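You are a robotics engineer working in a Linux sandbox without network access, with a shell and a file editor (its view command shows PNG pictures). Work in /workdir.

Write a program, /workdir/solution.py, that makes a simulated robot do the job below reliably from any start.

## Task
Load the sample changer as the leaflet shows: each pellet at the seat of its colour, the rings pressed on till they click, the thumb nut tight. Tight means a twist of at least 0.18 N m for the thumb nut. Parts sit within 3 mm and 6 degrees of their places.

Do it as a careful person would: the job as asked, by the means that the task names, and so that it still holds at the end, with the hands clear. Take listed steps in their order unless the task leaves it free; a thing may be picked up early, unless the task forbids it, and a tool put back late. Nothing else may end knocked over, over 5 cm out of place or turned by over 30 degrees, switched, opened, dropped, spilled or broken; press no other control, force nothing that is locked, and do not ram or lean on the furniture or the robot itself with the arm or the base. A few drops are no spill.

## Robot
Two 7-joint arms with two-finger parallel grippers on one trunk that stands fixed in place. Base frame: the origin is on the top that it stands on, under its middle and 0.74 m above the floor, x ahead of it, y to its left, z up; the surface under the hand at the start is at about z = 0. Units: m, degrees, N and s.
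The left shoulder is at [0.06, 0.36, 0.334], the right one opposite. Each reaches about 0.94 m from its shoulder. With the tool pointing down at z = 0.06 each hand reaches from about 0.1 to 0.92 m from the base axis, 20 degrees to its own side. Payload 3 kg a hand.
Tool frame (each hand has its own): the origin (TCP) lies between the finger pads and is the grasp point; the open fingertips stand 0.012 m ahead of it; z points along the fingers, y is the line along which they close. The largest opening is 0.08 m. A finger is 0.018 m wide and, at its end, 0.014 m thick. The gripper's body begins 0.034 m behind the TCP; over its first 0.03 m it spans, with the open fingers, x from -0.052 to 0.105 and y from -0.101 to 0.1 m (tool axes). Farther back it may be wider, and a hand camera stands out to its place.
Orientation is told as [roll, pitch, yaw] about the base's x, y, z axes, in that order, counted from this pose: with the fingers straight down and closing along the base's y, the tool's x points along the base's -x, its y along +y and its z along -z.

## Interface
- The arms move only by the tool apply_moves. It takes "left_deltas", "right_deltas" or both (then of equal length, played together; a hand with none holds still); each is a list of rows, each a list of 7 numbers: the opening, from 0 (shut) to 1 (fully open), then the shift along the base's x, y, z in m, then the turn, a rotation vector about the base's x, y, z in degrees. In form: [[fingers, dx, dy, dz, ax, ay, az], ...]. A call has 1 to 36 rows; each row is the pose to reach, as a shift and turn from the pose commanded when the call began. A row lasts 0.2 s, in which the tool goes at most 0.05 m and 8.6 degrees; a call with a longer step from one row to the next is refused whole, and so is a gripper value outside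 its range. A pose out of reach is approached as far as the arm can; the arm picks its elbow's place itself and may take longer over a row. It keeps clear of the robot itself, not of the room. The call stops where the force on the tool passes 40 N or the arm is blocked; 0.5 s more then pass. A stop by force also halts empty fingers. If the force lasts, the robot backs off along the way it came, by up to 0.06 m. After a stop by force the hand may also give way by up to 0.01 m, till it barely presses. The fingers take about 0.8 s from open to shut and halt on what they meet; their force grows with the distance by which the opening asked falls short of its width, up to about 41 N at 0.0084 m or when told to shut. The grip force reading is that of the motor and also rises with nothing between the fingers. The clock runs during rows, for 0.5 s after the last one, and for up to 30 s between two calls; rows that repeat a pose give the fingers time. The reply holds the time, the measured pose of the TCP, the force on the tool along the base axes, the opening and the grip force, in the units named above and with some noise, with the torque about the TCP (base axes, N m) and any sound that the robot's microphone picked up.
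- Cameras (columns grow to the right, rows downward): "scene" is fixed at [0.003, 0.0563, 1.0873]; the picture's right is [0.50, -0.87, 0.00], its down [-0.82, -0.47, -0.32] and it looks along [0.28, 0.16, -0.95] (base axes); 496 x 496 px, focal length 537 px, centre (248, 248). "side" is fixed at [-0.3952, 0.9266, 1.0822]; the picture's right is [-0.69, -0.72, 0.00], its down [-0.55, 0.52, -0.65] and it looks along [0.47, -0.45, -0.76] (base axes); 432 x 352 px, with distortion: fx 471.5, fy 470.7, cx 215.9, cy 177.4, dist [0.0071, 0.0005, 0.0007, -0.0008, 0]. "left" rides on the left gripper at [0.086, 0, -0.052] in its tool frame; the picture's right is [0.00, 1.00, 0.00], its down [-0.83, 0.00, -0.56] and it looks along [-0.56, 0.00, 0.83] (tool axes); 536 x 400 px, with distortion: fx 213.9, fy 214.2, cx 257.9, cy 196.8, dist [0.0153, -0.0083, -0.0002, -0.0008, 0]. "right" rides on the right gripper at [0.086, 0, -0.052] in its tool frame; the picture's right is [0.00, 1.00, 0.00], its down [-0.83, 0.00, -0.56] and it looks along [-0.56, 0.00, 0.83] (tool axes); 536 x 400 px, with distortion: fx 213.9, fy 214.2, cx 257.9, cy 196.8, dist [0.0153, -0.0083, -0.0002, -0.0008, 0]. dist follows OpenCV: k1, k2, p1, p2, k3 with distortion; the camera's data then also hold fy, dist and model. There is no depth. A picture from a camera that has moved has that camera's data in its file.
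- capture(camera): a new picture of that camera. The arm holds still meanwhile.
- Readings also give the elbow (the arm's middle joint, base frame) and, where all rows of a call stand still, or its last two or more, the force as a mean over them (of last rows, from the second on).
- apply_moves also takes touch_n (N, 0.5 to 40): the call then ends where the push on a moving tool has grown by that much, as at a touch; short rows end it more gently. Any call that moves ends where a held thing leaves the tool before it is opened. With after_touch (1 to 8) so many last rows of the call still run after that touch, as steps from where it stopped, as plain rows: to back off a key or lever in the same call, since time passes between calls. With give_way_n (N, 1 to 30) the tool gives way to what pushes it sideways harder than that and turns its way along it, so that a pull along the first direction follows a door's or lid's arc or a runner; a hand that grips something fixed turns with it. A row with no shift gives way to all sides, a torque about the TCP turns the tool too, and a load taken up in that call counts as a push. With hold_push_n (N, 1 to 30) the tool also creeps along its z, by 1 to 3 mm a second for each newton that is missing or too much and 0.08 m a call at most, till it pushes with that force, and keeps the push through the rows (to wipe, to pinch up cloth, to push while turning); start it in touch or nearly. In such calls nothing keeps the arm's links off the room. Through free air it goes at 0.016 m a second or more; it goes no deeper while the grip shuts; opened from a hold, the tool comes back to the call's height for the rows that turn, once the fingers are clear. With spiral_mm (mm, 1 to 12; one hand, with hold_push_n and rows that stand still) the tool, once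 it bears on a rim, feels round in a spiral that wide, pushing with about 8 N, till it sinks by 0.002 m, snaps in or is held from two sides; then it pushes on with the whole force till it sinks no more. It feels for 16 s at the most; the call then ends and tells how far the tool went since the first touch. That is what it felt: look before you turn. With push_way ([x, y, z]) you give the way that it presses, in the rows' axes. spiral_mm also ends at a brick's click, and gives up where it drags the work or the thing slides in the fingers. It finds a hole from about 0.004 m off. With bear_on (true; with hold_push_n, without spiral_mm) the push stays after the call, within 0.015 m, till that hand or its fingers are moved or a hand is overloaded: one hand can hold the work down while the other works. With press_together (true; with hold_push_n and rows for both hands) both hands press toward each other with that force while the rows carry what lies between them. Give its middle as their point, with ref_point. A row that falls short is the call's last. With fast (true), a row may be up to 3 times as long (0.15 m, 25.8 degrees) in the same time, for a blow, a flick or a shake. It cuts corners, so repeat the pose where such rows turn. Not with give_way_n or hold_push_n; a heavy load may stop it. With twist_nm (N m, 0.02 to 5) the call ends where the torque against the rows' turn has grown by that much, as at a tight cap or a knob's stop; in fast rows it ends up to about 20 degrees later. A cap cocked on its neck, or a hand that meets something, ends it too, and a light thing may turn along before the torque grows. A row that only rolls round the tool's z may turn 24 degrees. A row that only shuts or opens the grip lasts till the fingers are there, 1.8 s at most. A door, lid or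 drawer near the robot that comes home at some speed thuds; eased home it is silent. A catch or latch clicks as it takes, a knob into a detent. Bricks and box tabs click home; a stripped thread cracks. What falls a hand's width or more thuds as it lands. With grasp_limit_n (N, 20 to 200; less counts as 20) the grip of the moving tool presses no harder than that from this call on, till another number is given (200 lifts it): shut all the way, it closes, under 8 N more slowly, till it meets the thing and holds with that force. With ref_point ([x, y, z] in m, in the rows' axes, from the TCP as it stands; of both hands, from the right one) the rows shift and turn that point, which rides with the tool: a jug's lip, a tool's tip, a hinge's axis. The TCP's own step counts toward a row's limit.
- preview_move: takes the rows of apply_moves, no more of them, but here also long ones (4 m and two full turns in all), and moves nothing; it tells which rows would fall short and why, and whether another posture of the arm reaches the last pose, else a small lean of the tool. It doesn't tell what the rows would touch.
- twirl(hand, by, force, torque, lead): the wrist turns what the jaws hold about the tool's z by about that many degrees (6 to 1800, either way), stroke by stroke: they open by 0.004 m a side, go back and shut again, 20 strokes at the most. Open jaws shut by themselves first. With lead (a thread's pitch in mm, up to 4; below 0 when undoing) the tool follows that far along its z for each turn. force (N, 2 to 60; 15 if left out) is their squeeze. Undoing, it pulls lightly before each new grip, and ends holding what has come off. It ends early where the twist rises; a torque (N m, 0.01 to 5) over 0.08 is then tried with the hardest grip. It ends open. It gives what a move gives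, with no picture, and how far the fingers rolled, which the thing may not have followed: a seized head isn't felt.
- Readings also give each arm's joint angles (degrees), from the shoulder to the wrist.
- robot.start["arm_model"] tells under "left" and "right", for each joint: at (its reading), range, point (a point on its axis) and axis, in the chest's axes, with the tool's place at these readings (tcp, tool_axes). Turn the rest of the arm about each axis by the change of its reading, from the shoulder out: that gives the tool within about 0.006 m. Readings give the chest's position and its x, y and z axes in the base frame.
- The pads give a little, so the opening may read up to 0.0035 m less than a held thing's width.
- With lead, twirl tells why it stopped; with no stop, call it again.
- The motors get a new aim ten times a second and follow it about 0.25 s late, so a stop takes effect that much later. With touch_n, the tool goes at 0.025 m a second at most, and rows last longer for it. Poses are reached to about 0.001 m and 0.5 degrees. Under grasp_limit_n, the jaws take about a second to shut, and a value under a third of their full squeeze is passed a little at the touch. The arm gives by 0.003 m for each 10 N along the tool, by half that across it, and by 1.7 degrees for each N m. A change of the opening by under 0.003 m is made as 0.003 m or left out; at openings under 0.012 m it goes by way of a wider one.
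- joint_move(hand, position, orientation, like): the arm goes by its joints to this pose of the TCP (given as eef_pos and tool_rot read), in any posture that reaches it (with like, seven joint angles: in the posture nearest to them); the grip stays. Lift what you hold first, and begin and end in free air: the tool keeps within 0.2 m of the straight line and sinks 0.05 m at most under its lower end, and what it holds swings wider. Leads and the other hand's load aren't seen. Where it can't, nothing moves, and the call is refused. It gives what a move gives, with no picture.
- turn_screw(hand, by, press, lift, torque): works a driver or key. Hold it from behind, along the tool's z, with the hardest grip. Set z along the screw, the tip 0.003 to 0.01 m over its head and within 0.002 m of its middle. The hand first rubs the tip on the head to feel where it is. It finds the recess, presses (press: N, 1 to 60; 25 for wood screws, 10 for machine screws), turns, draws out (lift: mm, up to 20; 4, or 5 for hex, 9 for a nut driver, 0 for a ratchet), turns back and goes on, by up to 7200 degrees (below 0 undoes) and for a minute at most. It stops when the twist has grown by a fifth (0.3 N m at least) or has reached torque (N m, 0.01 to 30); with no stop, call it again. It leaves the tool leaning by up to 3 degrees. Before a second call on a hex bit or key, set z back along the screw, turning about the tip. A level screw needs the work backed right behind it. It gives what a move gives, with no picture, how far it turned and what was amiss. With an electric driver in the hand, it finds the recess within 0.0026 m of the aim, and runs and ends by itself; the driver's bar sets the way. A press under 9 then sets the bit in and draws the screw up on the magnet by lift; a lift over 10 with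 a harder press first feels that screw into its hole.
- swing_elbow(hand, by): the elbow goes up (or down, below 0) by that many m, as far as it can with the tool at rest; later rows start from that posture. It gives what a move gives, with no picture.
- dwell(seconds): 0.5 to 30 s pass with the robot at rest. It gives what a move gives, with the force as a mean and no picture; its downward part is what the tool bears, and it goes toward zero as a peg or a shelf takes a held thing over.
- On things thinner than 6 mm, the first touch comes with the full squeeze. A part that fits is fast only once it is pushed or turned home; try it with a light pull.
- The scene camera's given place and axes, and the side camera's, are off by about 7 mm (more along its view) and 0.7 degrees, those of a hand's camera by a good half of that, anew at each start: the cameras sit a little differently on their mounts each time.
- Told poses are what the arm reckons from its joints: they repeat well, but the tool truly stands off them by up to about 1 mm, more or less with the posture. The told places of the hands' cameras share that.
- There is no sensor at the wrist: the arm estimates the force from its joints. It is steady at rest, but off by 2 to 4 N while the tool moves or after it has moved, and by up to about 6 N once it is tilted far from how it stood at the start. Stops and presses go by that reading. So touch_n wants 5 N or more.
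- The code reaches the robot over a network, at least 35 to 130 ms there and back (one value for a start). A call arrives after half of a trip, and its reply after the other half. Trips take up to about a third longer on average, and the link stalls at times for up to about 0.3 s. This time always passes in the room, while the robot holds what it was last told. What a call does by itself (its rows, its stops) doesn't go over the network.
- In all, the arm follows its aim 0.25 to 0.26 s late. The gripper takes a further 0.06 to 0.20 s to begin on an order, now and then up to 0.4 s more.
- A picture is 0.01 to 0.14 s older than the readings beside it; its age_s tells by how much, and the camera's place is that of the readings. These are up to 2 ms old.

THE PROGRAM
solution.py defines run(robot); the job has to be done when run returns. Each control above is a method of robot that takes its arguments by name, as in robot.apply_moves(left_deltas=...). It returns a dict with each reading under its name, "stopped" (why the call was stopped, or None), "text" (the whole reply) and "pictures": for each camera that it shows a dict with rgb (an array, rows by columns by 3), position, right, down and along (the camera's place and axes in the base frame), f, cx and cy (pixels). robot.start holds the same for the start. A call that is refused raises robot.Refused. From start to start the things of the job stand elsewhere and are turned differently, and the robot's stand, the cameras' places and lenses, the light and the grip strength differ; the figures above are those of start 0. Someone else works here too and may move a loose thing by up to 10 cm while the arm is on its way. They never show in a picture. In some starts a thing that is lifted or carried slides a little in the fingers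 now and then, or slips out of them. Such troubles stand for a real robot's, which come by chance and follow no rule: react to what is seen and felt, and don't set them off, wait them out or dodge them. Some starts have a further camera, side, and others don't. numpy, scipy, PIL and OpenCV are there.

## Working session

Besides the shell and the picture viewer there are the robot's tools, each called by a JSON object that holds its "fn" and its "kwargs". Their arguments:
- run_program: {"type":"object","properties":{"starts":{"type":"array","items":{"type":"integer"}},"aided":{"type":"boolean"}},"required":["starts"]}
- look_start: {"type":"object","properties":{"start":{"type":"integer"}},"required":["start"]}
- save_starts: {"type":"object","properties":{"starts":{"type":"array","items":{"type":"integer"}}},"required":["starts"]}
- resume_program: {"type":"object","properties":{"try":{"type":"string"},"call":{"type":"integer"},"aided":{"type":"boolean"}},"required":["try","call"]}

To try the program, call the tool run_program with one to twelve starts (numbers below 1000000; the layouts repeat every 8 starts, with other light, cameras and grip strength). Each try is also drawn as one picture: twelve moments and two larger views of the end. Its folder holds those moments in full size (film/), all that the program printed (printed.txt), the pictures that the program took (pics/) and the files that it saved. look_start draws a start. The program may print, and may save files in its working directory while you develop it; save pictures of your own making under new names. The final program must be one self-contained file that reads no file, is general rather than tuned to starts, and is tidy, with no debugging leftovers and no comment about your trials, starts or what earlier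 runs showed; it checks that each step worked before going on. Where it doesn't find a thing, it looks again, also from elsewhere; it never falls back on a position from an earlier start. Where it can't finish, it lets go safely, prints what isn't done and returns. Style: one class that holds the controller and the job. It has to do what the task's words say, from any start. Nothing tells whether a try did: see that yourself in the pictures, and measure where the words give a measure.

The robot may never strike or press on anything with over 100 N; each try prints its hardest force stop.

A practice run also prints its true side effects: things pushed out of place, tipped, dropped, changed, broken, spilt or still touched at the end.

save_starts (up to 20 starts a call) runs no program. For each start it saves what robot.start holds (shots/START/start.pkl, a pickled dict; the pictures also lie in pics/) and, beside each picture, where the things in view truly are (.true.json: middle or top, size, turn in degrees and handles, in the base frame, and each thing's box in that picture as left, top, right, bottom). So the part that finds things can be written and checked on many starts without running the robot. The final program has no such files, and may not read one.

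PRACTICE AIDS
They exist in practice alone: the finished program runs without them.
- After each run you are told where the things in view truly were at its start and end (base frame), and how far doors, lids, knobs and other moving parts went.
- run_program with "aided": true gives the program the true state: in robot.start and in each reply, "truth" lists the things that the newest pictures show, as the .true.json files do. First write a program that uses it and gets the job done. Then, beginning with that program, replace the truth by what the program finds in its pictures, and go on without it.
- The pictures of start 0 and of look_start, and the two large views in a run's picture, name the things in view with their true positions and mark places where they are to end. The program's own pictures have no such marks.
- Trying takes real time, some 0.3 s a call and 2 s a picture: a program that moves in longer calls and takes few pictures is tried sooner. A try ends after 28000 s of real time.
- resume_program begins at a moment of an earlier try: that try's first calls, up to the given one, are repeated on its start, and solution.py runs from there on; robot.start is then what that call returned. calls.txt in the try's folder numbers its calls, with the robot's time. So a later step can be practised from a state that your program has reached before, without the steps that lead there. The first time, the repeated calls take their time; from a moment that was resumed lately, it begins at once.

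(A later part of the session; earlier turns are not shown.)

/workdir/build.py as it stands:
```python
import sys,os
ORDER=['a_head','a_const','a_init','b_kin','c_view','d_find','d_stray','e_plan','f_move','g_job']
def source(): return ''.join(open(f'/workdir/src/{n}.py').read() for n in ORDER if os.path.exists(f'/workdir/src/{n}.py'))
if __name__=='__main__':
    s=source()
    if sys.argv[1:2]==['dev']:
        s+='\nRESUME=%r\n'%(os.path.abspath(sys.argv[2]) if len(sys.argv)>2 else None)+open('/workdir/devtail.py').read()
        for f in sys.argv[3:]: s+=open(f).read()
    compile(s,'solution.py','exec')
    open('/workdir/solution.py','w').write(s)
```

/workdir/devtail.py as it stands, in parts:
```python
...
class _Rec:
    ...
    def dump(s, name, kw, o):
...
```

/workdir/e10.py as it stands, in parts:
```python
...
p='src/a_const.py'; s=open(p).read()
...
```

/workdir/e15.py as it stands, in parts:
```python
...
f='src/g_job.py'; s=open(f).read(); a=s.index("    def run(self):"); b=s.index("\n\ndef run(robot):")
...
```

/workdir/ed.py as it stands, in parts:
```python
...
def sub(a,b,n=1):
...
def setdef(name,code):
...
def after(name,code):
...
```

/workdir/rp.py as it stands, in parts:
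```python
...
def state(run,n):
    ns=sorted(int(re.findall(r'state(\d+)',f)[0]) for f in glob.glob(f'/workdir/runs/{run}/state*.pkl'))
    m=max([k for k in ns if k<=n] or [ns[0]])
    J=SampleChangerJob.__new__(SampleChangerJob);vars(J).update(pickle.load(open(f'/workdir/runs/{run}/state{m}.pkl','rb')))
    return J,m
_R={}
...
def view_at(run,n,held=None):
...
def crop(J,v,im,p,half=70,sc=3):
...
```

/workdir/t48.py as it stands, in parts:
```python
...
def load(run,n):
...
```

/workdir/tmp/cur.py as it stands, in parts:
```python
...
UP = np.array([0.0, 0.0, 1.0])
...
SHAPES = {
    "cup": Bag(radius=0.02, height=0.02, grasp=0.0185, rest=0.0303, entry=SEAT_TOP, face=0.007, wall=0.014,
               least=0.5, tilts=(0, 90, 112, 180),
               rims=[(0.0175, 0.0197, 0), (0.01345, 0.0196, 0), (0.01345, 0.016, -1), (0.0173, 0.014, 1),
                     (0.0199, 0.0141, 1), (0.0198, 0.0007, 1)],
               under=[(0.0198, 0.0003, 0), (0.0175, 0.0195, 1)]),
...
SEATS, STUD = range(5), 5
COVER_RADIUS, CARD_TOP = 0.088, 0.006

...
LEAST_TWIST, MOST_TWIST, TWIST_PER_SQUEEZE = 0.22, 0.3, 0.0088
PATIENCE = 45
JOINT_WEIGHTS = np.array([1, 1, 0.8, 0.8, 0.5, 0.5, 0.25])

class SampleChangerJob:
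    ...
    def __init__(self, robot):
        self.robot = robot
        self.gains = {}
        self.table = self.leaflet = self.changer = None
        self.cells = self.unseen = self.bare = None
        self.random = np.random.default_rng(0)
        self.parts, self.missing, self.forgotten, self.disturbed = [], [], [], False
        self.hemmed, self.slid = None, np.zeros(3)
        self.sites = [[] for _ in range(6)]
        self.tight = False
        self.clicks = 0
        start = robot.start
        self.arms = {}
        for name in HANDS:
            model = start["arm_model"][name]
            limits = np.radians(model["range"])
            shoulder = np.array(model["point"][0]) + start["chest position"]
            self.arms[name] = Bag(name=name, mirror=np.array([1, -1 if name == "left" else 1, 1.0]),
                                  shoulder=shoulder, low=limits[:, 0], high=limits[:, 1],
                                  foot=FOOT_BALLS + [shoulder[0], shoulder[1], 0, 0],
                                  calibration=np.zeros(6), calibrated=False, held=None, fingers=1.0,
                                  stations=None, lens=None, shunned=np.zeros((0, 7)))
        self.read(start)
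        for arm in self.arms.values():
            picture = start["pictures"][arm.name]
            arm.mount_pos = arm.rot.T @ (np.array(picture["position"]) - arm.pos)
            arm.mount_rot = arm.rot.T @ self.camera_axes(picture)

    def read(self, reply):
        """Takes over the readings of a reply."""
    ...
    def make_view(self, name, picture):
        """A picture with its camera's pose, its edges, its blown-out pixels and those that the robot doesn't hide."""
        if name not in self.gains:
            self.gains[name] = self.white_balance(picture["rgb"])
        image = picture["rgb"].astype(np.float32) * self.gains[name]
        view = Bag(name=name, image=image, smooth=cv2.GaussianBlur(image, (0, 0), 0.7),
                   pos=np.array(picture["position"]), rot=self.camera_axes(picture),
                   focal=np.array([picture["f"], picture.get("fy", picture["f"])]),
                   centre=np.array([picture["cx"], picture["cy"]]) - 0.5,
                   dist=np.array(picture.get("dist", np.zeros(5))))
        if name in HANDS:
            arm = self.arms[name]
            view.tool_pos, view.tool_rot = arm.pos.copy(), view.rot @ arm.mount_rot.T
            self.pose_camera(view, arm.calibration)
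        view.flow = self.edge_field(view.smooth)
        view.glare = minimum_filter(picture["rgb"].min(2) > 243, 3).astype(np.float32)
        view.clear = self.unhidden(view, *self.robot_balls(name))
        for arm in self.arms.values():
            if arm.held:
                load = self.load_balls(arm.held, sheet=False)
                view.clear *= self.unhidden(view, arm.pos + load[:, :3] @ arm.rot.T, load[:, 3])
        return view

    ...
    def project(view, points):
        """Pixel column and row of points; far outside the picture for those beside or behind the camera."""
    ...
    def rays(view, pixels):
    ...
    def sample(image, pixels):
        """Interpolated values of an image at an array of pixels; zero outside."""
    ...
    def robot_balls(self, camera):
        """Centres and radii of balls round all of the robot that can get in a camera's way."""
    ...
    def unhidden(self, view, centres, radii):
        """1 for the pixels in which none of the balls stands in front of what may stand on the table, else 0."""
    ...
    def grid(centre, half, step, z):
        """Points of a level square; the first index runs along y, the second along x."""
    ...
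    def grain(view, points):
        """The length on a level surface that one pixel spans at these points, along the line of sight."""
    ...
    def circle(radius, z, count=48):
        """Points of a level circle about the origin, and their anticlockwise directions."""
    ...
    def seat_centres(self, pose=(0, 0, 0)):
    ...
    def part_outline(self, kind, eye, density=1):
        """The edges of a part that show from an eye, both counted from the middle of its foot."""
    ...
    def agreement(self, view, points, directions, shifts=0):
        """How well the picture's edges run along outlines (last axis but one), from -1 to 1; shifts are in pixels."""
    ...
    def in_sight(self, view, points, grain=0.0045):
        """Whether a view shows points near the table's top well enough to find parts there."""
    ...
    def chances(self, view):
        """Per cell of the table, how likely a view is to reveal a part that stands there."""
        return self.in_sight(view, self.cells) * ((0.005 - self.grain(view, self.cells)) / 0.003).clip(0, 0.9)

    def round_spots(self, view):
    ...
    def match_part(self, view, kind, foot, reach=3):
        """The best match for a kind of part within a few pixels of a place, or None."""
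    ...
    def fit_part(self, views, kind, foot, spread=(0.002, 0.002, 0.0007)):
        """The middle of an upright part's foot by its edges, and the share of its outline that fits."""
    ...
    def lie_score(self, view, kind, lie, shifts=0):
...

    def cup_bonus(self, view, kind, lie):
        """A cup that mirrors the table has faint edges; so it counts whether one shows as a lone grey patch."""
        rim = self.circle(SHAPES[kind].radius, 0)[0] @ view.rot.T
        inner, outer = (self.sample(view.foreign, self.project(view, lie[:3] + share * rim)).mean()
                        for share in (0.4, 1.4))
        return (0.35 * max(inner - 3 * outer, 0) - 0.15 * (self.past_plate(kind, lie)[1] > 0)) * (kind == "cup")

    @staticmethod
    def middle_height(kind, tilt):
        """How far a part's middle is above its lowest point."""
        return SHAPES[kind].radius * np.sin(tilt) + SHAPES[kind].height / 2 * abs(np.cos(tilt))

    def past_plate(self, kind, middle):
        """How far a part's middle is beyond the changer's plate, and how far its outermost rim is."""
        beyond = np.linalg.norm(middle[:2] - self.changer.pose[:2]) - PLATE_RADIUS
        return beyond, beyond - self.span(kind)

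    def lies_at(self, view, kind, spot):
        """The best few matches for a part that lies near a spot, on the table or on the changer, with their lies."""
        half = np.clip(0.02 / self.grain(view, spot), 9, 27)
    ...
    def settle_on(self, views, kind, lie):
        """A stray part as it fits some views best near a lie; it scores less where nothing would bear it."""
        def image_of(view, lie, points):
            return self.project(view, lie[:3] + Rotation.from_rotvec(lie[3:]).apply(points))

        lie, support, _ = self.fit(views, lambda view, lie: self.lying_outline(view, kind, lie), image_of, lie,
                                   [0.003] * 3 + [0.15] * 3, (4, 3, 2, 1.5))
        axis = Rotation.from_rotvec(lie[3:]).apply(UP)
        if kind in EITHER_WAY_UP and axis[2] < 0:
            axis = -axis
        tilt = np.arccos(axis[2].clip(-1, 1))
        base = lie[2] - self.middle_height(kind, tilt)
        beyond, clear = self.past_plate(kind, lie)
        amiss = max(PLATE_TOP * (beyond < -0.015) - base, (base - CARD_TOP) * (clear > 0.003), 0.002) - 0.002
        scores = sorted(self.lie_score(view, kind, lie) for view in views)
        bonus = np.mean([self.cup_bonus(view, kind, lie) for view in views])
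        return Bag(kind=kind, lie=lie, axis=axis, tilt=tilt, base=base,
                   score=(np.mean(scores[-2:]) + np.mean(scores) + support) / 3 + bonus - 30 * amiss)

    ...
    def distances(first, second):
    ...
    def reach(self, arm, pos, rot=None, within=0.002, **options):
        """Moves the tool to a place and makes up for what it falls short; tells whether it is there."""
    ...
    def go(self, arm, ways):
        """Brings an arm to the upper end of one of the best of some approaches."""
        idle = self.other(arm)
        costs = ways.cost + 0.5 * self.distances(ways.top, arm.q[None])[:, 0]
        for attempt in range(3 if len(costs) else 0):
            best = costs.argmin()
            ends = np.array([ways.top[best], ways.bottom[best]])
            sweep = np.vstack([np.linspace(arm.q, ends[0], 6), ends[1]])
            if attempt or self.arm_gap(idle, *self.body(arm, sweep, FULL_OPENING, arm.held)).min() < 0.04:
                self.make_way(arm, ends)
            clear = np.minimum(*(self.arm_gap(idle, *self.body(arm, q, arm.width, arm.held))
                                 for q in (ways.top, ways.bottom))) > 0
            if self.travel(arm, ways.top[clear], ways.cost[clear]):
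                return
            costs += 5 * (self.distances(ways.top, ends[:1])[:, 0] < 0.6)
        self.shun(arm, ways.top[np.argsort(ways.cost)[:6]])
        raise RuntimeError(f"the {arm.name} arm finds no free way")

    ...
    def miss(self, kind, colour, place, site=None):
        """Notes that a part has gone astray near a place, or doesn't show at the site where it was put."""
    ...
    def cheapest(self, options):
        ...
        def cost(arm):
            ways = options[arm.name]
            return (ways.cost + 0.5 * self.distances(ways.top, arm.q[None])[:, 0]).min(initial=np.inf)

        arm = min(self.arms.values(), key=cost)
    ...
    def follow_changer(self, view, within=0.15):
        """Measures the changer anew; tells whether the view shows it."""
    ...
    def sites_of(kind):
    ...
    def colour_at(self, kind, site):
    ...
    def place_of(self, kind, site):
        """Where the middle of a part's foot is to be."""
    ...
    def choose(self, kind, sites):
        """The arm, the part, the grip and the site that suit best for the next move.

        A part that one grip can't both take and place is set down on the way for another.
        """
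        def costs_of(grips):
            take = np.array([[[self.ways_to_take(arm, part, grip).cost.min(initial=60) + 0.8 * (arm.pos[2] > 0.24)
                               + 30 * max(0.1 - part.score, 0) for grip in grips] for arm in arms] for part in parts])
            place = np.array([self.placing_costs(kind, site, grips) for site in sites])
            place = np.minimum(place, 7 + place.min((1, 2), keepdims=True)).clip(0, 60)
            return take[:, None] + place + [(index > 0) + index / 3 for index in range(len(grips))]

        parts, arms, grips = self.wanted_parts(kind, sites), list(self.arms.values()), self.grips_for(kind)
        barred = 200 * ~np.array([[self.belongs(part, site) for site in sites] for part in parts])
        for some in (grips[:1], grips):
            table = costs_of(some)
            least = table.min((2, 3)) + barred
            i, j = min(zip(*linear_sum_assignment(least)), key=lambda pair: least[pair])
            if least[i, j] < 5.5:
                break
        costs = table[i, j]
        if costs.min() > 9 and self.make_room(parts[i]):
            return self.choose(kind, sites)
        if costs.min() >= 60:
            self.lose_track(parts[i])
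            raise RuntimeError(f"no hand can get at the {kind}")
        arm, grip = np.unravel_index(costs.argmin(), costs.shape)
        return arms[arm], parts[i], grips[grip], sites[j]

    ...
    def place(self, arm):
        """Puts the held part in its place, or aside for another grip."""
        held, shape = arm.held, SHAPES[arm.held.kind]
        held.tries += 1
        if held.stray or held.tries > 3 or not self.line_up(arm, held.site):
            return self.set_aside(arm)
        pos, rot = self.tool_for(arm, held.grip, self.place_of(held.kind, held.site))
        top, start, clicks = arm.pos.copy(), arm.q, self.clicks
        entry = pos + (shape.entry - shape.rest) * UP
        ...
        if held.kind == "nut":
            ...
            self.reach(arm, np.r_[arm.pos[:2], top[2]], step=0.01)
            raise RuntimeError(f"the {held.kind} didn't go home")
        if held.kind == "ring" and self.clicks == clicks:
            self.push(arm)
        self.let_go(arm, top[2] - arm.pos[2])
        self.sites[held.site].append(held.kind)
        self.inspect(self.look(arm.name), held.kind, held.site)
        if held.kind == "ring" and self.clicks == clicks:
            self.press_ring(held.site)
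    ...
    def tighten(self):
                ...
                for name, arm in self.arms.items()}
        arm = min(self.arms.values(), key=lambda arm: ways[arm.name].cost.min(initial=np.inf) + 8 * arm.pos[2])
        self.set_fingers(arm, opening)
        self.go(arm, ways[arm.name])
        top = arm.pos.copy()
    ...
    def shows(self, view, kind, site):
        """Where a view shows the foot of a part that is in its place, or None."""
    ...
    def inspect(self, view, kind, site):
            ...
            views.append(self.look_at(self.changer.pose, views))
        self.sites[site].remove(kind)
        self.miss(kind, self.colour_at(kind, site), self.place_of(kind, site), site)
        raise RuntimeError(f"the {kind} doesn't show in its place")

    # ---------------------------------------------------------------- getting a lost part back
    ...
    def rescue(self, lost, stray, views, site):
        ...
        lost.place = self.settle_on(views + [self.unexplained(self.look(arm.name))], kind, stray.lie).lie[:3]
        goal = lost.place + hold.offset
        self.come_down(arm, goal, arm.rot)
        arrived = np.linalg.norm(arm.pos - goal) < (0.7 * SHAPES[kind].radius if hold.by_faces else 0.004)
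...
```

```bash
cd /workdir && grep -m3 "= inspect" runs/039_start318/log.txt; grep -m3 -B8 "= inspect" runs/039_start318/log.txt | cut -c1-260 | head -30; cat > t52.py <<'E'
from rp import *
from multiprocessing import Pool
def best(J,v,kind,site):
    place=J.place_of(kind,site)
    foot,sup=max((J.fit_part([v],kind,place+r*UP,(.0005,.0005,.002)) for r in np.arange(0,.0041,.002)),key=lambda f:f[1])
    pts,d=J.part_outline(kind,v.pos-foot)
    inner=np.hypot(*pts[:,:2].T)<SHAPES[kind].radius-0.0015
    clear=(J.sample(v.clear,J.project(v,foot+pts))>.99).mean()
    return sup,np.linalg.norm((foot-place)[:2]),foot[2]-place[2],J.agreement(v,foot+pts,d),J.agreement(v,foot+pts[inner],d[inner]) if inner.any() else 0,clear,J.shows(v,kind,site) is not None
def one(run):
    out=[]
    for l in open(f'runs/{run}/log.txt'):
        m=re.match(r' = inspect \(view(\d+), (\w+)\) -> \[(.*?)\]',l)
        if not m or m[2] not in('cup','pellet','ring'): continue
        n,kind=int(m[1]),m[2]; foot=np.array(m[3].split(),float)
        J,v=view_at(run,n); 
        for a in J.arms.values(): a.held=None
        J.follow_changer(v,.3)
        site=np.linalg.norm(J.seat_centres(J.changer.pose)[:,:2]-foot[:2],axis=1).argmin()
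        if kind not in J.sites[site]: J.sites[site].append(kind)
        J.follow_changer(v)
        for s in range(5):
            if s==site: out.append((run,n,kind,1,s,*best(J,v,kind,s)))
            elif len(J.sites[s])<3:
                k=['cup','pellet','ring'][len(J.sites[s])]; out.append((run,n,k,0,s,*best(J,v,k,s)))
                if k=='cup' : out.append((run,n,'pellet',-1,s,*best(J,v,'pellet',s)))
    return out
if __name__=='__main__':
    runs=[os.path.basename(r) for r in sorted(glob.glob('runs/03[89]_*')) if os.path.exists(r+'/rec.pkl')]
    with Pool(4) as p: R=sum(p.map(one,runs,1),[])
    pickle.dump(R,open('tmp/t52.pkl','wb'))
    for k in('cup','pellet','ring'):
        for t in (1,0,-1):
            A=np.array([r[5:] for r in R if r[2]==k and r[3]==t],float)
            if len(A): print(k,t,len(A),'pass',A[:,-1].mean().round(3)); print(np.percentile(A[:,:6],[0,2,10,50,90,98,100],axis=0).T.round(4))
E
OMP_NUM_THREADS=1 python t52.py
```

```text
 = inspect (view96, cup) -> [0.3564 0.2442 0.0301] cpu0.0
 = inspect (view125, cup) -> [0.3194 0.3054 0.0301] cpu0.0
 = inspect (view150, cup) -> [0.3096 0.1897 0.03  ] cpu0.0
   #91 t176 r1.4 apply l n4 g0.00 d[ -0.2   0.1 -11.5] {'touch_n': 8} -> [357.  244.6  56.7] [  -0.1    0.  -149.8] F[ 0.8  0.  -0.3] w0.0392  
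   #92 t178 r2.4 apply l n10 g0.00 d[  0.    0.  -11.6] {'touch_n': 8} -> [356.7 244.2  48.9] [  -0.1    0.  -149.8] F[1.  0.  0.9] w0.0392 STOP stopped in row 9 (left hand): the force on the tool changed by as much as was asked; the commanded pose now lies on
   #93 t179 r0.9 apply l n1 g0.60 d[0. 0. 0.]  -> [356.8 244.2  48.9] [  -0.1    0.  -149.8] F[1.3 0.1 1.1] w0.0482  
   #94 t180 r1.4 apply l n4 g0.60 d[ 0.   0.  45.7]  -> [356.7 244.2  95.2] [  -0.1    0.  -149.7] F[1.3 0.4 0.7] w0.0482  
 = fit_changer (view96, [0.2955 0.2492 1.1736 0.    ]) -> ([0.2956 0.2492 1.1723 0.0003], 0.9232) cpu0.0
 = fit_part ((view96), cup) -> ([0.3564 0.2442 0.0301], 0.6827) cpu0.0
 = fit_part ((view96), cup) -> ([0.3565 0.2439 0.0306], 0.5539) cpu0.0
 = fit_part ((view96), cup) -> ([0.3565 0.2442 0.0337], 0.3966) cpu0.0
 = inspect (view96, cup) -> [0.3564 0.2442 0.0301] cpu0.0
--
   #120 t217 r1.2 apply l n5 g0.00 d[ -0.4   0.1 -12.2] {'touch_n': 8} -> [318.9 305.7  55.9] [ 0.2  0.1 14.1] F[0.4 0.8 0.1] w0.0392  
   #121 t220 r2.2 apply l n10 g0.00 d[  0.    0.  -11.4] {'touch_n': 8} -> [319.4 305.6  48.2] [ 0.1  0.1 14.2] F[ 1.  -1.8  2.4] w0.0392 STOP stopped in row 10 (left hand): the force on the tool changed by as much as was asked; the commanded pose now lies on 
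   #122 t221 r1.0 apply l n1 g0.60 d[0. 0. 0.]  -> [319.4 305.6  48.2] [ 0.1  0.1 14.2] F[ 0.7 -1.3  2. ] w0.0482  
   #123 t222 r0.9 apply l n4 g0.60 d[ 0.   0.  45.4]  -> [318.8 305.3  93.9] [ 0.2  0.  14.1] F[-0.1 -0.2  0.6] w0.0482  
 = fit_changer (view125, [0.2957 0.249  1.1745 0.    ]) -> ([0.2959 0.2489 1.1744 0.0003], 0.9609) cpu0.0
 = fit_part ((view125), cup) -> ([0.3194 0.3054 0.0301], 0.6325) cpu0.0
 = fit_part ((view125), cup) -> ([0.3194 0.3052 0.0303], 0.5938) cpu0.0
 = fit_part ((view125), cup) -> ([0.3193 0.3055 0.0338], 0.3585) cpu0.0
 = inspect (view125, cup) -> [0.3194 0.3054 0.0301] cpu0.0
--
   #145 t253 r1.6 apply l n5 g0.00 d[  0.4   0.1 -12.1] {'touch_n': 8} -> [310.1 189.8  56.1] [   0.1    0.  -127.4] F[ 0.9 -1.3 -1.6] w0.0392  
   #146 t256 r2.8 apply l n10 g0.00 d[  0.    0.  -11.3] {'touch_n': 8} -> [310.1 189.5  48.5] [   0.1    0.  -127.4] F[ 0.4 -0.3  1.3] w0.0392 STOP stopped in row 9 (left hand): the force on the tool changed by as much as was asked; the commanded pose now lie
   #147 t257 r1.0 apply l n1 g0.60 d[0. 0. 0.]  -> [310.1 189.5  48.5] [   0.1    0.  -127.4] F[ 0.2 -0.2  0.9] w0.0482  
   #148 t259 r1.4 apply l n4 g0.60 d[ 0.   0.  45.2]  -> [310.3 189.   93.4] [   0.1    0.  -127.4] F[ 1.1  1.3 -0.9] w0.0482  
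 = fit_changer (view150, [0.2956 0.2492 1.1734 0.    ]) -> ([ 0.2955  0.2491  1.1733 -0.0001], 0.9174) cpu0.0
 = fit_part ((view150), cup) -> ([0.3096 0.1896 0.0299], 0.7151) cpu0.0
 = fit_part ((view150), cup) -> ([0.3096 0.1897 0.03  ], 0.7431) cpu0.0
 = fit_part ((view150), cup) -> ([0.3096 0.1897 0.0336], 0.3665) cpu0.0
 = inspect (view150, cup) -> [0.3096 0.1897 0.03  ] cpu0.0
cup 1 121 pass 1.0
[[ 0.4463  0.5129  0.5422  0.6268  0.7099  0.7332  0.7489]
 [ 0.      0.      0.0001  0.0002  0.0005  0.0006  0.0007]
 [-0.0013 -0.0012 -0.0009 -0.0004  0.0006  0.0034  0.004 ]
 [ 0.5614  0.6102  0.6445  0.7217  0.7765  0.8043  0.8165]
 [ 0.5155  0.569   0.6223  0.7014  0.7651  0.796   0.805 ]
 [ 1.      1.      1.      1.      1.      1.      1.    ]]
cup 0 236 pass 0.097
[[ 0.      0.1382  0.1884  0.2464  0.3454  0.463   0.6597]
 [ 0.      0.      0.      0.0002  0.0004  0.0005  0.0008]
 [-0.0017 -0.0015  0.0002  0.0029  0.0038  0.0054  0.0064]
 [-0.058  -0.0056  0.0266  0.1794  0.5752  0.6654  0.6852]
 [-0.1591 -0.1453 -0.0996  0.0675  0.5206  0.6256  0.664 ]
 [ 0.      0.0419  0.3036  1.      1.      1.      1.    ]]
pellet 1 117 pass 1.0
[[ 0.436   0.5111  0.5556  0.6222  0.6881  0.8089  0.8667]
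 [ 0.      0.0001  0.0001  0.0002  0.0003  0.0005  0.0005]
 [-0.0023 -0.002  -0.0017 -0.0013 -0.0005  0.0002  0.0023]
 [ 0.6413  0.7557  0.7913  0.869   0.9225  0.9313  0.9366]
 [ 0.      0.      0.      0.      0.      0.      0.    ]
 [ 0.8889  1.      1.      1.      1.      1.      1.    ]]
pellet 0 478 pass 0.0
[[ 0.      0.      0.0788  0.3375  0.523   0.6672  0.8713]
 [ 0.      0.      0.      0.0001  0.0003  0.0008  0.0011]
 [-0.0027 -0.0021 -0.0015  0.0001  0.0025  0.0039  0.0054]
 [-0.0356  0.      0.0323  0.3642  0.6433  0.7957  0.9342]
 [ 0.      0.      0.      0.      0.      0.      0.    ]
 [ 0.      0.      0.1111  1.      1.      1.      1.    ]]
pellet -1 236 pass 0.0
[[ 0.      0.      0.      0.1205  0.2451  0.2905  0.4302]
 [ 0.      0.      0.      0.0001  0.0002  0.0002  0.0004]
 [-0.0009 -0.0006 -0.0002  0.0019  0.0043  0.0049  0.0059]
 [-0.2462 -0.2175 -0.1644  0.      0.2914  0.4924  0.6164]
 [ 0.      0.      0.      0.      0.      0.      0.    ]
 [ 0.      0.      0.1333  1.      1.      1.      1.    ]]
ring 1 115 pass 1.0
[[ 0.5526  0.6305  0.6742  0.8073  0.9017  0.9304  0.9492]
 [ 0.      0.      0.0001  0.0003  0.0005  0.0007  0.0008]
 [-0.0007 -0.0004 -0.0002  0.0002  0.0006  0.0017  0.0022]
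 [ 0.7498  0.7754  0.8015  0.871   0.92    0.9602  0.9802]
 [ 0.7388  0.7601  0.823   0.9071  0.9479  0.9752  0.9796]
 [ 1.      1.      1.      1.      1.      1.      1.    ]]
ring 0 468 pass 0.1
[[ 0.      0.107   0.1542  0.2293  0.3506  0.5355  0.7619]
 [ 0.      0.      0.      0.0001  0.0004  0.0006  0.0008]
 [-0.0019 -0.0013 -0.0005  0.0013  0.0036  0.005   0.0063]
 [-0.0866 -0.0103  0.054   0.2554  0.4091  0.4919  0.6011]
 [-0.2926 -0.1586 -0.0594  0.1595  0.4472  0.5332  0.6809]
 [ 0.      0.0512  0.2588  0.9621  1.      1.      1.    ]]
```

```bash
cd /workdir && cat > t53.py <<'E'
import re,glob,numpy as np,collections
D=collections.defaultdict(list)
for f in glob.glob('runs/03[5-9]_*/log.txt'):
    z=None;kind=None;L=open(f).read().split('\n')
    for i,l in enumerate(L):
        if l.startswith('> '): ctx=l.split()[1]
        m=re.search(r"apply (\w) n(\d+) g([\d.]+) d\[(.*?)\] (\{.*?\})? -> \[(.*?)\].* w([\d.]+) (STOP)?",l)
        if not m: continue
        d=np.array(m[4].split(),float);p=np.array(m[6].split(),float)
        if ctx=='place' and m[5]=="{'touch_n': 8}" and abs(d[:2]).max()<.05 and d[2]<-3 and int(m[2])==int(-d[2]/1.2)+1 and abs(d[2]+11)>.01 and z is not None:
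            D[round(float(m[7])*1e3/2)*2].append((p[2]-(z+d[2]+4),bool(m[8]),f,i))
        z=p[2]
for k,v in sorted(D.items()):
    a=np.array([x[0] for x in v]);print(k,len(a),np.percentile(a,[0,1,10,50,90,99,100]).round(1),'unstopped',[round(x[0],1) for x in v if not x[1]][:30],sum(not x[1] for x in v))
E
python t53.py
cat > t54.py <<'E'
from rp import *
from multiprocessing import Pool
import t52
def best(J,v,kind,site):
    place=J.place_of(kind,site);out=[]
    for r in (0,.002,.004):
        foot,sup=J.fit_part([v],kind,place+r*UP,(.0005,.0005,.002))
        pts,d=J.part_outline(kind,v.pos-foot)
        out+=[sup,J.agreement(v,foot+pts,d),foot[2]-place[2]]
    return out
t52.best=best
if __name__=='__main__':
    runs=[os.path.basename(r) for r in sorted(glob.glob('runs/03[89]_*')) if os.path.exists(r+'/rec.pkl')]
    with Pool(4) as p: R=sum(p.map(t52.one,runs,1),[])
    pickle.dump(R,open('tmp/t54.pkl','wb'))
    for k in('cup','ring'):
        for t in (1,0):
            A=np.array([r[5:] for r in R if r[2]==k and r[3]==t],float).reshape(-1,3,3)
            print(k,t)
            for nm,x in (('sup0',A[:,0,0]),('agr0',A[:,0,1]),('sum0',A[:,0,0]+A[:,0,1]),('prod0',A[:,0,0]*A[:,0,1]),('summax',(A[...,0]+A[...,1]).max(1)),('prodmax',(A[...,0]*A[...,1]).max(1)),('sum01',(A[:,:2,0]+A[:,:2,1]).max(1))):
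                print('  ',nm,np.percentile(x,[0,2,10,50,90,98,100]).round(2))
E
OMP_NUM_THREADS=1 python t54.py
```

```text
20 7 [-0.3 -0.3 -0.3 -0.2 -0.2 -0.1 -0.1] unstopped [] 0
22 13 [-0.8 -0.8 -0.8 -0.4 -0.1 -0.   0. ] unstopped [np.float64(-0.3), np.float64(-0.5), np.float64(-0.8)] 3
24 106 [-1.8 -1.6 -1.2 -0.9  1.3  2.7  2.7] unstopped [np.float64(-0.9), np.float64(-0.8), np.float64(-0.9), np.float64(-1.4), np.float64(-1.2), np.float64(-1.2), np.float64(-1.3), np.float64(-1.4), np.float64(-1.1), np.float64(-1.0), np.float64(-0.8), np.float64(-0.9), np.float64(-0.9), np.float64(-1.0)] 14
30 6 [-0.9 -0.9 -0.7 -0.3 -0.1 -0.1 -0.1] unstopped [np.float64(-0.9)] 1
32 22 [-0.8 -0.7 -0.4 -0.2  0.   0.2  0.2] unstopped [np.float64(-0.2), np.float64(-0.3), np.float64(-0.3), np.float64(-0.8)] 4
38 45 [-1.2 -1.1 -0.7 -0.2  1.9  4.5  5.2] unstopped [np.float64(-0.9), np.float64(-0.2)] 2
40 92 [-1.1 -0.9 -0.7 -0.2  1.7  5.9  5.9] unstopped [] 0
42 65 [0.5 0.6 1.  1.3 1.6 3.1 5. ] unstopped [] 0
cup 1
   sup0 [0.45 0.48 0.54 0.63 0.7  0.73 0.74]
   agr0 [0.56 0.61 0.64 0.72 0.78 0.8  0.81]
   sum0 [1.01 1.11 1.2  1.34 1.45 1.52 1.55]
   prod0 [0.25 0.3  0.36 0.45 0.52 0.58 0.6 ]
   summax [1.01 1.14 1.2  1.34 1.46 1.53 1.55]
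   prodmax [0.25 0.32 0.36 0.45 0.54 0.58 0.6 ]
   sum01 [1.01 1.12 1.2  1.34 1.46 1.52 1.55]
cup 0
   sup0 [0.   0.09 0.13 0.19 0.31 0.39 0.62]
   agr0 [-0.02  0.    0.05  0.18  0.55  0.63  0.68]
   sum0 [0.   0.12 0.22 0.4  0.79 0.96 0.97]
   prod0 [-0.01  0.    0.01  0.04  0.13  0.2   0.22]
   summax [0.   0.17 0.26 0.46 0.89 0.99 1.03]
   prodmax [-0.    0.    0.01  0.05  0.17  0.22  0.24]
   sum01 [0.   0.17 0.25 0.45 0.81 0.97 1.01]
ring 1
   sup0 [0.52 0.63 0.66 0.8  0.89 0.93 0.95]
   agr0 [0.75 0.78 0.8  0.87 0.92 0.96 0.98]
   sum0 [1.39 1.43 1.51 1.65 1.81 1.85 1.91]
   prod0 [0.47 0.5  0.57 0.68 0.82 0.85 0.91]
   summax [1.39 1.47 1.52 1.66 1.81 1.85 1.92]
   prodmax [0.48 0.51 0.58 0.69 0.82 0.86 0.92]
   sum01 [1.39 1.45 1.52 1.66 1.81 1.85 1.92]
ring 0
   sup0 [0.   0.05 0.12 0.2  0.3  0.49 0.76]
   agr0 [-0.06  0.    0.09  0.29  0.41  0.49  0.6 ]
   sum0 [0.   0.09 0.26 0.49 0.7  0.82 1.08]
   prod0 [-0.01  0.    0.01  0.06  0.12  0.15  0.24]
   summax [0.   0.11 0.29 0.52 0.71 0.86 1.08]
   prodmax [-0.    0.    0.02  0.06  0.12  0.17  0.24]
   sum01 [0.   0.11 0.28 0.51 0.71 0.86 1.08]
```

```bash
cd /workdir && cat > t55.py <<'E'
from t48 import *
run='041_start1006'
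J.sites=[[] for _ in range(6)]; J.changer.pose=np.array([.298,.242,0,0]); J.parts=[]
ims=[]
for n,px,what in ((184,(231,101),'up'),(189,(285,134),'up'),(193,(251,212),'up'),(418,(226,122),'up'),(435,(281,136),'up'),(231,(253,116),'down'),(237,(250,205),'down'),(646,(192,218),'down'),(667,(250,213),'down')):
    v=load(run,n); r=J.rays(v,np.array([px]))[0]; P=v.pos+r*(0.012-v.pos[2])/r[2]; P[2]=.01
    v.foreign=v.clear*0; soft=cv2.GaussianBlur(np.dstack([v.flow.real,v.flow.imag]),(0,0),1.2); v.soft=Bag(**vars(v)|{'flow':soft.view(np.complex64)[...,0]})
    out=[]
    for rot in ([0,0,0],[np.pi,0,0]):
        cands=[np.r_[P+[dx,dy,0],rot] for dx in np.arange(-.008,.0081,.001) for dy in np.arange(-.008,.0081,.001)]
        lie=max(cands,key=lambda l:J.lie_score(v,'cup',l))
        s=J.settle_on([v],'cup',lie); out+=[round(float(s.score),2),round(float(J.lie_score(v,'cup',s.lie)),2),round(float(s.tilt),2)]
    foot=np.r_[s.lie[:2],0]
    m=J.match_part(v,'cup',foot,4)
    pts,d=J.part_outline('cup',v.pos-foot);inner=np.hypot(*pts[:,:2].T)<.014
    sh=J.grid((0,0),.002,.001,0).reshape(-1,1,3)
    print(n,what,out,'match',m and round(float(m.score),2),'inner',J.agreement(v,foot+sh+pts[inner],d[inner]).max().round(2),np.round(s.lie[:3],3))
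    ims.append(crop(J,v,cv2.resize(v.rgb,None,fx=3,fy=3,interpolation=cv2.INTER_CUBIC),P,45,3))
cv2.imwrite('tmp/a.png',np.vstack([np.hstack(ims[:5]),np.hstack(ims[5:]+[ims[0]*0])])[...,::-1])
E
rm -f tmp/a.png; python t55.py
```

```text
184 up [0.59, 0.76, 0.09, 0.64, 0.89, 3.08] match 0.23 inner 0.69 [0.304 0.511 0.008]
189 up [0.54, 0.73, 0.03, 0.56, 0.78, 3.08] match 0.19 inner 0.74 [0.311 0.514 0.007]
193 up [0.48, 0.65, 0.0, 0.33, 0.54, 3.11] match 0.03 inner 0.62 [0.313 0.515 0.01 ]
418 up [0.6, 0.79, 0.07, 0.68, 0.89, 3.08] match 0.28 inner 0.72 [0.39  0.379 0.008]
435 up [0.58, 0.78, 0.04, 0.68, 0.86, 3.07] match 0.26 inner 0.83 [0.395 0.376 0.009]
231 down [0.22, 0.41, 0.01, 0.62, 0.89, 3.04] match None inner 0.01 [0.264 0.017 0.007]
237 down [0.26, 0.43, 0.06, 0.53, 0.68, 3.12] match None inner 0.06 [0.263 0.018 0.009]
646 down [0.25, 0.46, 0.11, 0.51, 0.74, 3.11] match -0.07 inner 0.06 [ 0.366 -0.064  0.009]
667 down [0.12, 0.31, 0.02, 0.78, 0.97, 3.1] match None inner 0.03 [ 0.367 -0.058  0.007]
```

View /workdir/tmp/a.png

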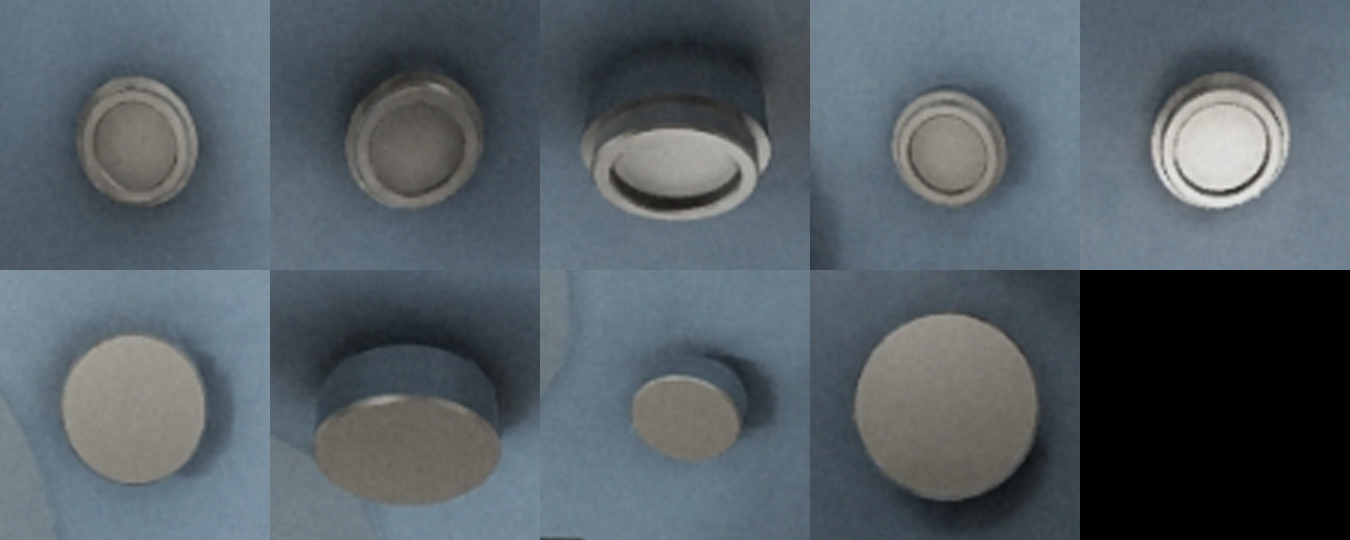

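```bash
cd /workdir && cp -r src tmp/src_v2 && cp solution.py tmp/final_v2.py && cat ed.py && grep -l "= find_stray.*cup" runs/*/log.txt; grep -h "= find_stray.*cup" runs/03[0-9]*/log.txt | cut -c1-250 | head -40
```

```text
import glob,re
def _files(): return sorted(glob.glob('/workdir/src/*.py'))
def sub(a,b,n=1):
    hits=[(f,open(f).read()) for f in _files()]; hits=[(f,s) for f,s in hits if a in s]
    c=sum(s.count(a) for f,s in hits)
    if c==0 or (n and c!=n): print('!!!! SUB FAILED',c,repr(a[:90])); return
    for f,s in hits: open(f,'w').write(s.replace(a,b))
def _find(name):
    for f in _files():
        s=open(f).read(); m=re.search(r'^(    @staticmethod\n)?    def %s\(.*?(?=^    (?:@|def |# ---)|^def |\Z)'%name,s,re.S|re.M)
        if m: return f,s,m
    raise KeyError(name)
def setdef(name,code):
    f,s,m=_find(name); tail=re.search(r'\n*$',m.group(0)).group(0)
    open(f,'w').write(s[:m.start()]+(code.strip('\n')+tail if code.strip() else '')+s[m.end():])
def after(name,code):
    f,s,m=_find(name); body=m.group(0); tail=re.search(r'\n*$',body).group(0)
    open(f,'w').write(s[:m.start()]+body.rstrip('\n')+'\n\n'+code.strip('\n')+tail+s[m.end():])
if __name__=='__main__':
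    import sys
    for n in sys.argv[1:]: print(_find(n)[2].group(0),end='')
runs/027_start104/log.txt
runs/029_start104/log.txt
runs/036_start201/log.txt
runs/037_start201/log.txt
runs/038_start304/log.txt
runs/038_start310/log.txt
 = find_stray ((view165, view169), cup) -> None cpu0.5
 = find_stray ((view165, view169, view173), cup) -> None cpu0.7
 = find_stray ((view177), cup) -> {kind=cup lie=[ 0.1422 -0.0449  0.0101  0.0208  0.0176  0.0001] axis=[ 0.0176 -0.0208  0.9996] tilt=0.02725 base=-0.0004173 score=0.5627} cpu0.3
 = find_stray ((view182, view187), cup) -> None cpu0.5
 = find_stray ((view182, view187, view191), cup) -> None cpu0.8
 = find_stray ((view197), cup) -> {kind=cup lie=[ 0.7127 -0.0467  0.0205  1.2495  1.0126 -0.0271] axis=[ 0.6155 -0.7872 -0.0374] tilt=1.608 base=0.0001469 score=0.4261} cpu0.3
 = find_stray ((view200, view203), cup) -> None cpu0.5
 = find_stray ((view200, view203, view206), cup) -> None cpu0.7
 = find_stray ((view209), cup) -> None cpu0.3
 = find_stray ((view213), cup) -> {kind=cup lie=[ 0.1871  0.094   0.0098  3.1323 -0.      0.0023] axis=[ 0.0015 -0.0093 -1.    ] tilt=3.132 base=-0.0004236 score=0.4913} cpu0.3
 = find_stray ((view220, view226), cup) -> None cpu0.5
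 = find_stray ((view220, view226, view230), cup) -> None cpu0.8
 = find_stray ((view251, view256), cup) -> {kind=cup lie=[-0.1275 -0.0958  0.0092  3.1408 -0.1847  0.0422] axis=[ 0.0271  0.0033 -0.9996] tilt=3.114 base=-0.001351 score=0.824} cpu0.6
 = find_stray ((view270, view274), cup) -> None cpu0.6
 = find_stray ((view270, view274, view278), cup) -> {kind=cup lie=[-0.0377 -0.0013  0.0103  3.2441 -0.0023  0.08  ] axis=[ 0.0492  0.1033 -0.9934] tilt=3.027 base=-0.0019 score=0.4364} cpu0.9
 = find_stray ((view278, view284), cup) -> None cpu0.6
 = find_stray ((view278, view284, view291), cup) -> None cpu0.8
 = find_stray ((view294), cup) -> {kind=cup lie=[ 0.1455  0.1612  0.0201 -1.2053  1.0553 -0.0345] axis=[ 0.675   0.7372 -0.0311] tilt=1.602 base=-0.0002196 score=0.4643} cpu0.3
 = find_stray ((view300, view304), cup) -> None cpu0.6
 = find_stray ((view300, view304, view309), cup) -> None cpu0.8
 = find_stray ((view314), cup) -> {kind=cup lie=[ 0.3282 -0.4336  0.0101  3.1258  0.      0.0058] axis=[ 0.0037 -0.0157 -0.9999] tilt=3.125 base=-0.0001897 score=0.4653} cpu0.3
 = find_stray ((view319, view327), cup) -> None cpu0.8
 = find_stray ((view319, view327, view334), cup) -> None cpu1.1
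 = find_stray ((view339), cup) -> {kind=cup lie=[ 0.3327 -0.0318  0.01    3.1808  0.0002 -0.0129] axis=[-0.0081  0.0392 -0.9992] tilt=3.102 base=-0.0008376 score=0.4551} cpu0.3
 = find_stray ((view347, view351), cup) -> None cpu0.8
 = find_stray ((view365, view369), cup) -> {kind=cup lie=[ 0.0572  0.2826  0.01    3.2258  0.0004 -0.0553] axis=[-0.0342  0.0846 -0.9958] tilt=3.05 base=-0.001796 score=0.6185} cpu0.6
 = find_stray ((view365, view369, view375), cup) -> {kind=cup lie=[ 0.0578  0.2829  0.0098  3.2268  0.0002 -0.0256] axis=[-0.0158  0.0852 -0.9962] tilt=3.055 base=-0.00186 score=0.4987} cpu0.9
 = find_stray ((view382, view386), cup) -> {kind=cup lie=[ 0.0587  0.2832  0.0103  3.2579  0.002  -0.0615] axis=[-0.0377  0.1166 -0.9925] tilt=3.019 base=-0.002101 score=0.6749} cpu0.7
 = find_stray ((view391, view395), cup) -> {kind=cup lie=[ 0.0578  0.2841  0.0089  3.285   0.001  -0.0232] axis=[-0.0141  0.143  -0.9896] tilt=2.997 base=-0.003919 score=0.6414} cpu0.6
 = find_stray ((view391, view395, view402), cup) -> {kind=cup lie=[ 0.0582  0.2838  0.0093  3.2579  0.0008 -0.0256] axis=[-0.0157  0.1162 -0.9931] tilt=3.024 base=-0.00301 score=0.5209} cpu0.8
 = find_stray ((view407, view413), cup) -> {kind=cup lie=[ 0.1801  0.1151  0.0199 -1.1054  0.9871 -0.0451] axis=[0.6838 0.7242 0.0888] tilt=1.482 base=-0.0008681 score=0.4539} cpu0.5
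 = find_stray ((view413, view418), cup) -> {kind=cup lie=[ 0.1022  0.1315  0.0196 -1.1268 -1.0782  0.101 ] axis=[-0.7361  0.6767  0.0121] tilt=1.559 base=-0.0005461 score=0.4772} cpu0.5
 = find_stray ((view418, view424), cup) -> {kind=cup lie=[ 0.1801  0.1153  0.02   -1.0595  0.9425 -0.0411] axis=[0.6751 0.7219 0.1523] tilt=1.418 base=-0.001287 score=0.4658} cpu0.5
 = find_stray ((view424, view428), cup) -> None cpu0.5
 = find_stray ((view424, view428, view434), cup) -> None cpu0.7
 = find_stray ((view438), cup) -> {kind=cup lie=[ 0.0628 -0.2777  0.0105  0.035  -0.0083 -0.0001] axis=[-0.0083 -0.035   0.9994] tilt=0.03598 base=-0.0002001 score=0.551} cpu0.3
 = find_stray ((view445, view449), cup) -> {kind=cup lie=[ 0.0578 -0.2829  0.0098  3.0222 -0.0024 -0.0606] axis=[-0.04   -0.1185 -0.9922] tilt=3.016 base=-0.002637 score=0.5021} cpu0.8
 = find_stray ((view445, view449, view455), cup) -> {kind=cup lie=[ 0.0636 -0.2807  0.0084  3.1838 -0.0009  0.0721] axis=[ 0.0452  0.043  -0.9981] tilt=3.079 base=-0.002819 score=0.4275} cpu1.1
 = find_stray ((view467, view471), cup) -> {kind=cup lie=[ 0.0577  0.2829  0.0099  3.218   0.0004 -0.0493] axis=[-0.0306  0.0767 -0.9966] tilt=3.059 base=-0.001729 score=0.6272} cpu0.6
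 = find_stray ((view467, view471, view477), cup) -> {kind=cup lie=[ 0.0573  0.2839  0.0087  3.2322  0.0004 -0.0364] axis=[-0.0225  0.0907 -0.9956] tilt=3.048 base=-0.003138 score=0.5998} cpu0.8
```

```bash
cd /workdir && cat > e30.py <<'E'
from ed import *
setdef('cup_bonus','''
    def cup_bonus(self, view, kind, lie):
        """A cup that mirrors the table has faint edges; so it counts whether one shows as a lone grey patch.

        It counts against a cup if a recess shows where its plain underside would face the camera.
        """
        if kind != "cup":
            return 0.0
        rim = self.circle(SHAPES[kind].radius, 0)[0] @ view.rot.T
        inner, outer = (self.sample(view.foreign, self.project(view, lie[:3] + share * rim)).mean()
                        for share in (0.4, 1.4))
        turn, sight = Rotation.from_rotvec(lie[3:]).as_matrix(), view.pos - lie[:3]
        points, directions = (each @ turn.T for each in self.circle(CUP_RECESS, -SHAPES[kind].height / 2))
        shifts = self.grid((0, 0), 2, 1, 0).reshape(-1, 1, 3)[..., :2]
        recess = self.agreement(view, lie[:3] + points, directions, shifts).max()
        recess *= sight @ turn[:, 2] < -0.4 * np.linalg.norm(sight)
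        return (0.35 * max(inner - 3 * outer, 0) - 0.6 * max(recess - 0.2, 0)
                - 0.15 * (self.past_plate(kind, lie)[1] > 0))
''')
sub("COVER_RADIUS, CARD_TOP = 0.088, 0.006","COVER_RADIUS, CUP_RECESS, CARD_TOP = 0.088, 0.01345, 0.006")
after('past_plate','''
    def is_placed(self, kind, middle):
        """Whether a part of a kind that has its middle here is one of those that are known to be in their places."""
        height = SHAPES[kind].height
        return any(np.linalg.norm(middle[:3] - self.place_of(kind, site) - height / 2 * UP) < 0.7 * height
                   for site in self.sites_of(kind) if kind in self.sites[site])
''')
sub('''        """A stray part as it fits some views best near a lie; it scores less where nothing would bear it."""''',
    '''        """A stray part as it fits some views best near a lie; it scores less where it can't be."""''')
sub("        bonus = np.mean([self.cup_bonus(view, kind, lie) for view in views])\n",
    "        bonus = np.mean([self.cup_bonus(view, kind, lie) for view in views]) - self.is_placed(kind, lie)\n")
sub('''        goal = lost.place + hold.offset
''','''        if self.is_placed(kind, lost.place):
            raise RuntimeError(f"what was taken for the stray {kind} is one that is in its place")
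        goal = lost.place + hold.offset
''')
# glare
sub("        self.gains = {}\n","        self.gains, self.dazzle = {}, {}\n")
sub("""        view.clear = self.unhidden(view, *self.robot_balls(name))
""","""        self.dazzle[name] = 0.7 * self.dazzle.get(name, 0.0) + 0.3 * view.glare.mean()
        view.clear = self.unhidden(view, *self.robot_balls(name))
""")
sub("""        return self.in_sight(view, self.cells) * ((0.005 - self.grain(view, self.cells)) / 0.003).clip(0, 0.9)
""","""        sharp = ((0.005 - self.grain(view, self.cells)) / 0.003).clip(0, 0.9)
        return self.in_sight(view, self.cells) * sharp * (1 - self.dazzle[view.name]) ** 2
""")
sub("""            return (ways.cost + 0.5 * self.distances(ways.top, arm.q[None])[:, 0]).min(initial=np.inf)
""","""            costs = ways.cost + 0.5 * self.distances(ways.top, arm.q[None])[:, 0]
            return costs.min(initial=np.inf) + DAZZLE_COST * self.dazzle[arm.name]
""")
sub("""        arm, grip = np.unravel_index(costs.argmin(), costs.shape)
        return arms[arm], parts[i]""","""        costs = costs + [[DAZZLE_COST * self.dazzle[arm.name]] for arm in arms]
        arm, grip = np.unravel_index(costs.argmin(), costs.shape)
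        return arms[arm], parts[i]""")
sub("""        arm = min(self.arms.values(), key=lambda arm: ways[arm.name].cost.min(initial=np.inf) + 8 * arm.pos[2])
""","""        arm = min(self.arms.values(), key=lambda arm: ways[arm.name].cost.min(initial=np.inf) + 8 * arm.pos[2]
                  + DAZZLE_COST * self.dazzle[arm.name])
""")
sub("PATIENCE = 45\n","# A hand is the second choice by this much if its camera's pictures are all blown out.\nDAZZLE_COST = 7\nPATIENCE = 45\n")
# touch
sub('''            raise RuntimeError(f"the {held.kind} didn't go home")
''','''            raise RuntimeError(f"the {held.kind} didn't go home")
        if arm.pos[2] < pos[2] - 0.003 and self.sites[held.site]:
            self.give_up_on(self.sites[held.site][-1], held.site)
            held.tries = 3
            self.reach(arm, np.r_[arm.pos[:2], top[2]], step=0.01)
            raise RuntimeError(f"the {held.kind} meets nothing where it should rest")
''')
sub('''        self.sites[site].remove(kind)
        self.miss(kind, self.colour_at(kind, site), self.place_of(kind, site), site)
        raise RuntimeError(f"the {kind} doesn't show in its place")
''','''        self.doubt(kind, site)
        raise RuntimeError(f"the {kind} doesn't show in its place")

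    def doubt(self, kind, site):
        """Counts a part that was put in place as lost, till it is found there or elsewhere."""
        self.sites[site].remove(kind)
        self.miss(kind, self.colour_at(kind, site), self.place_of(kind, site), site)
''')
sub("self.give_up_on(","self.doubt(")
E
python e30.py; sed -i "s/^    return J,m$/    J.__dict__.setdefault('dazzle',{k:0. for k in ('left','right','scene','side')})\n    return J,m/" rp.py; python build.py; python unused.py; sed -i 's/v.foreign=v.clear\*0;/v.foreign=v.clear*0;/' t55.py; python t55.py; python ed.py start_thread place
```

```text
once: ['__init__']
dupes: ['run', 'advance', 'image_of']
rolled {'self'}
seat_centres {'self'}
holds_for {'self'}
long [] triple blank 2
184 up [0.59, 0.76, 0.09, 0.32, 0.89, 3.08] match 0.23 inner 0.69 [0.304 0.511 0.008]
189 up [0.54, 0.73, 0.03, 0.22, 0.78, 3.08] match 0.19 inner 0.74 [0.311 0.514 0.007]
193 up [0.48, 0.65, 0.0, 0.0, 0.54, 3.11] match 0.03 inner 0.62 [0.313 0.515 0.01 ]
418 up [0.6, 0.79, 0.07, 0.35, 0.89, 3.08] match 0.28 inner 0.72 [0.39  0.379 0.008]
435 up [0.58, 0.78, 0.04, 0.31, 0.86, 3.07] match 0.26 inner 0.83 [0.395 0.376 0.009]
231 down [0.22, 0.41, 0.01, 0.62, 0.89, 3.04] match None inner 0.01 [0.264 0.017 0.007]
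237 down [0.26, 0.43, 0.06, 0.53, 0.68, 3.12] match None inner 0.06 [0.263 0.018 0.009]
646 down [0.25, 0.46, 0.11, 0.51, 0.74, 3.11] match -0.07 inner 0.06 [ 0.366 -0.064  0.009]
667 down [0.12, 0.31, 0.02, 0.78, 0.97, 3.1] match None inner 0.03 [ 0.367 -0.058  0.007]
    def start_thread(self, arm, entry):
        """Sets the nut on the stud and gives it a first turn under a light push; tells whether it took."""
        self.move(arm, np.r_[arm.pos[:2], entry[2] - 0.006], step=0.001, touch_n=6)
        if abs(arm.pos[2] - entry[2] + 0.001) > 0.0025:
            return False
        axis = arm.rot @ TOOL_DOWN @ arm.held.grip[:3] * [1, 1, 0]
        turn = self.turn("z", -min(self.winding(arm, arm.q[None])[0] - 0.15, 3.0))
        self.move(arm, rot=turn @ arm.rot, hold_push_n=5, ref_point=axis.tolist())
        return True

    def place(self, arm):
        """Puts the held part in its place, or aside for another grip."""
        held, shape = arm.held, SHAPES[arm.held.kind]
        held.tries += 1
        if held.stray or held.tries > 3 or not self.line_up(arm, held.site):
            return self.set_aside(arm)
        pos, rot = self.tool_for(arm, held.grip, self.place_of(held.kind, held.site))
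        top, start, clicks = arm.pos.copy(), arm.q, self.clicks
        entry = pos + (shape.entry - shape.rest) * UP
        if not self.come_down(arm, entry + 0.003 * UP, rot):
            self.shun(arm, start)
            self.reach(arm, top)
            raise RuntimeError(f"the {held.kind} didn't get down to its place")
        if held.kind == "nut":
            home = self.start_thread(arm, entry)
        else:
            home = self.lower(arm, pos, 0.0045 if held.kind == "ring" else 0.002)
        if not home and self.clicks == clicks:
            self.reach(arm, np.r_[arm.pos[:2], top[2]], step=0.01)
            raise RuntimeError(f"the {held.kind} didn't go home")
        if arm.pos[2] < pos[2] - 0.003 and self.sites[held.site]:
            self.doubt(self.sites[held.site][-1], held.site)
            held.tries = 3
            self.reach(arm, np.r_[arm.pos[:2], top[2]], step=0.01)
            raise RuntimeError(f"the {held.kind} meets nothing where it should rest")
        if held.kind == "ring" and self.clicks == clicks:
            self.push(arm)
        self.let_go(arm, top[2] - arm.pos[2])
        self.sites[held.site].append(held.kind)
        self.inspect(self.look(arm.name), held.kind, held.site)
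        if held.kind == "ring" and self.clicks == clicks:
            self.press_ring(held.site)
```

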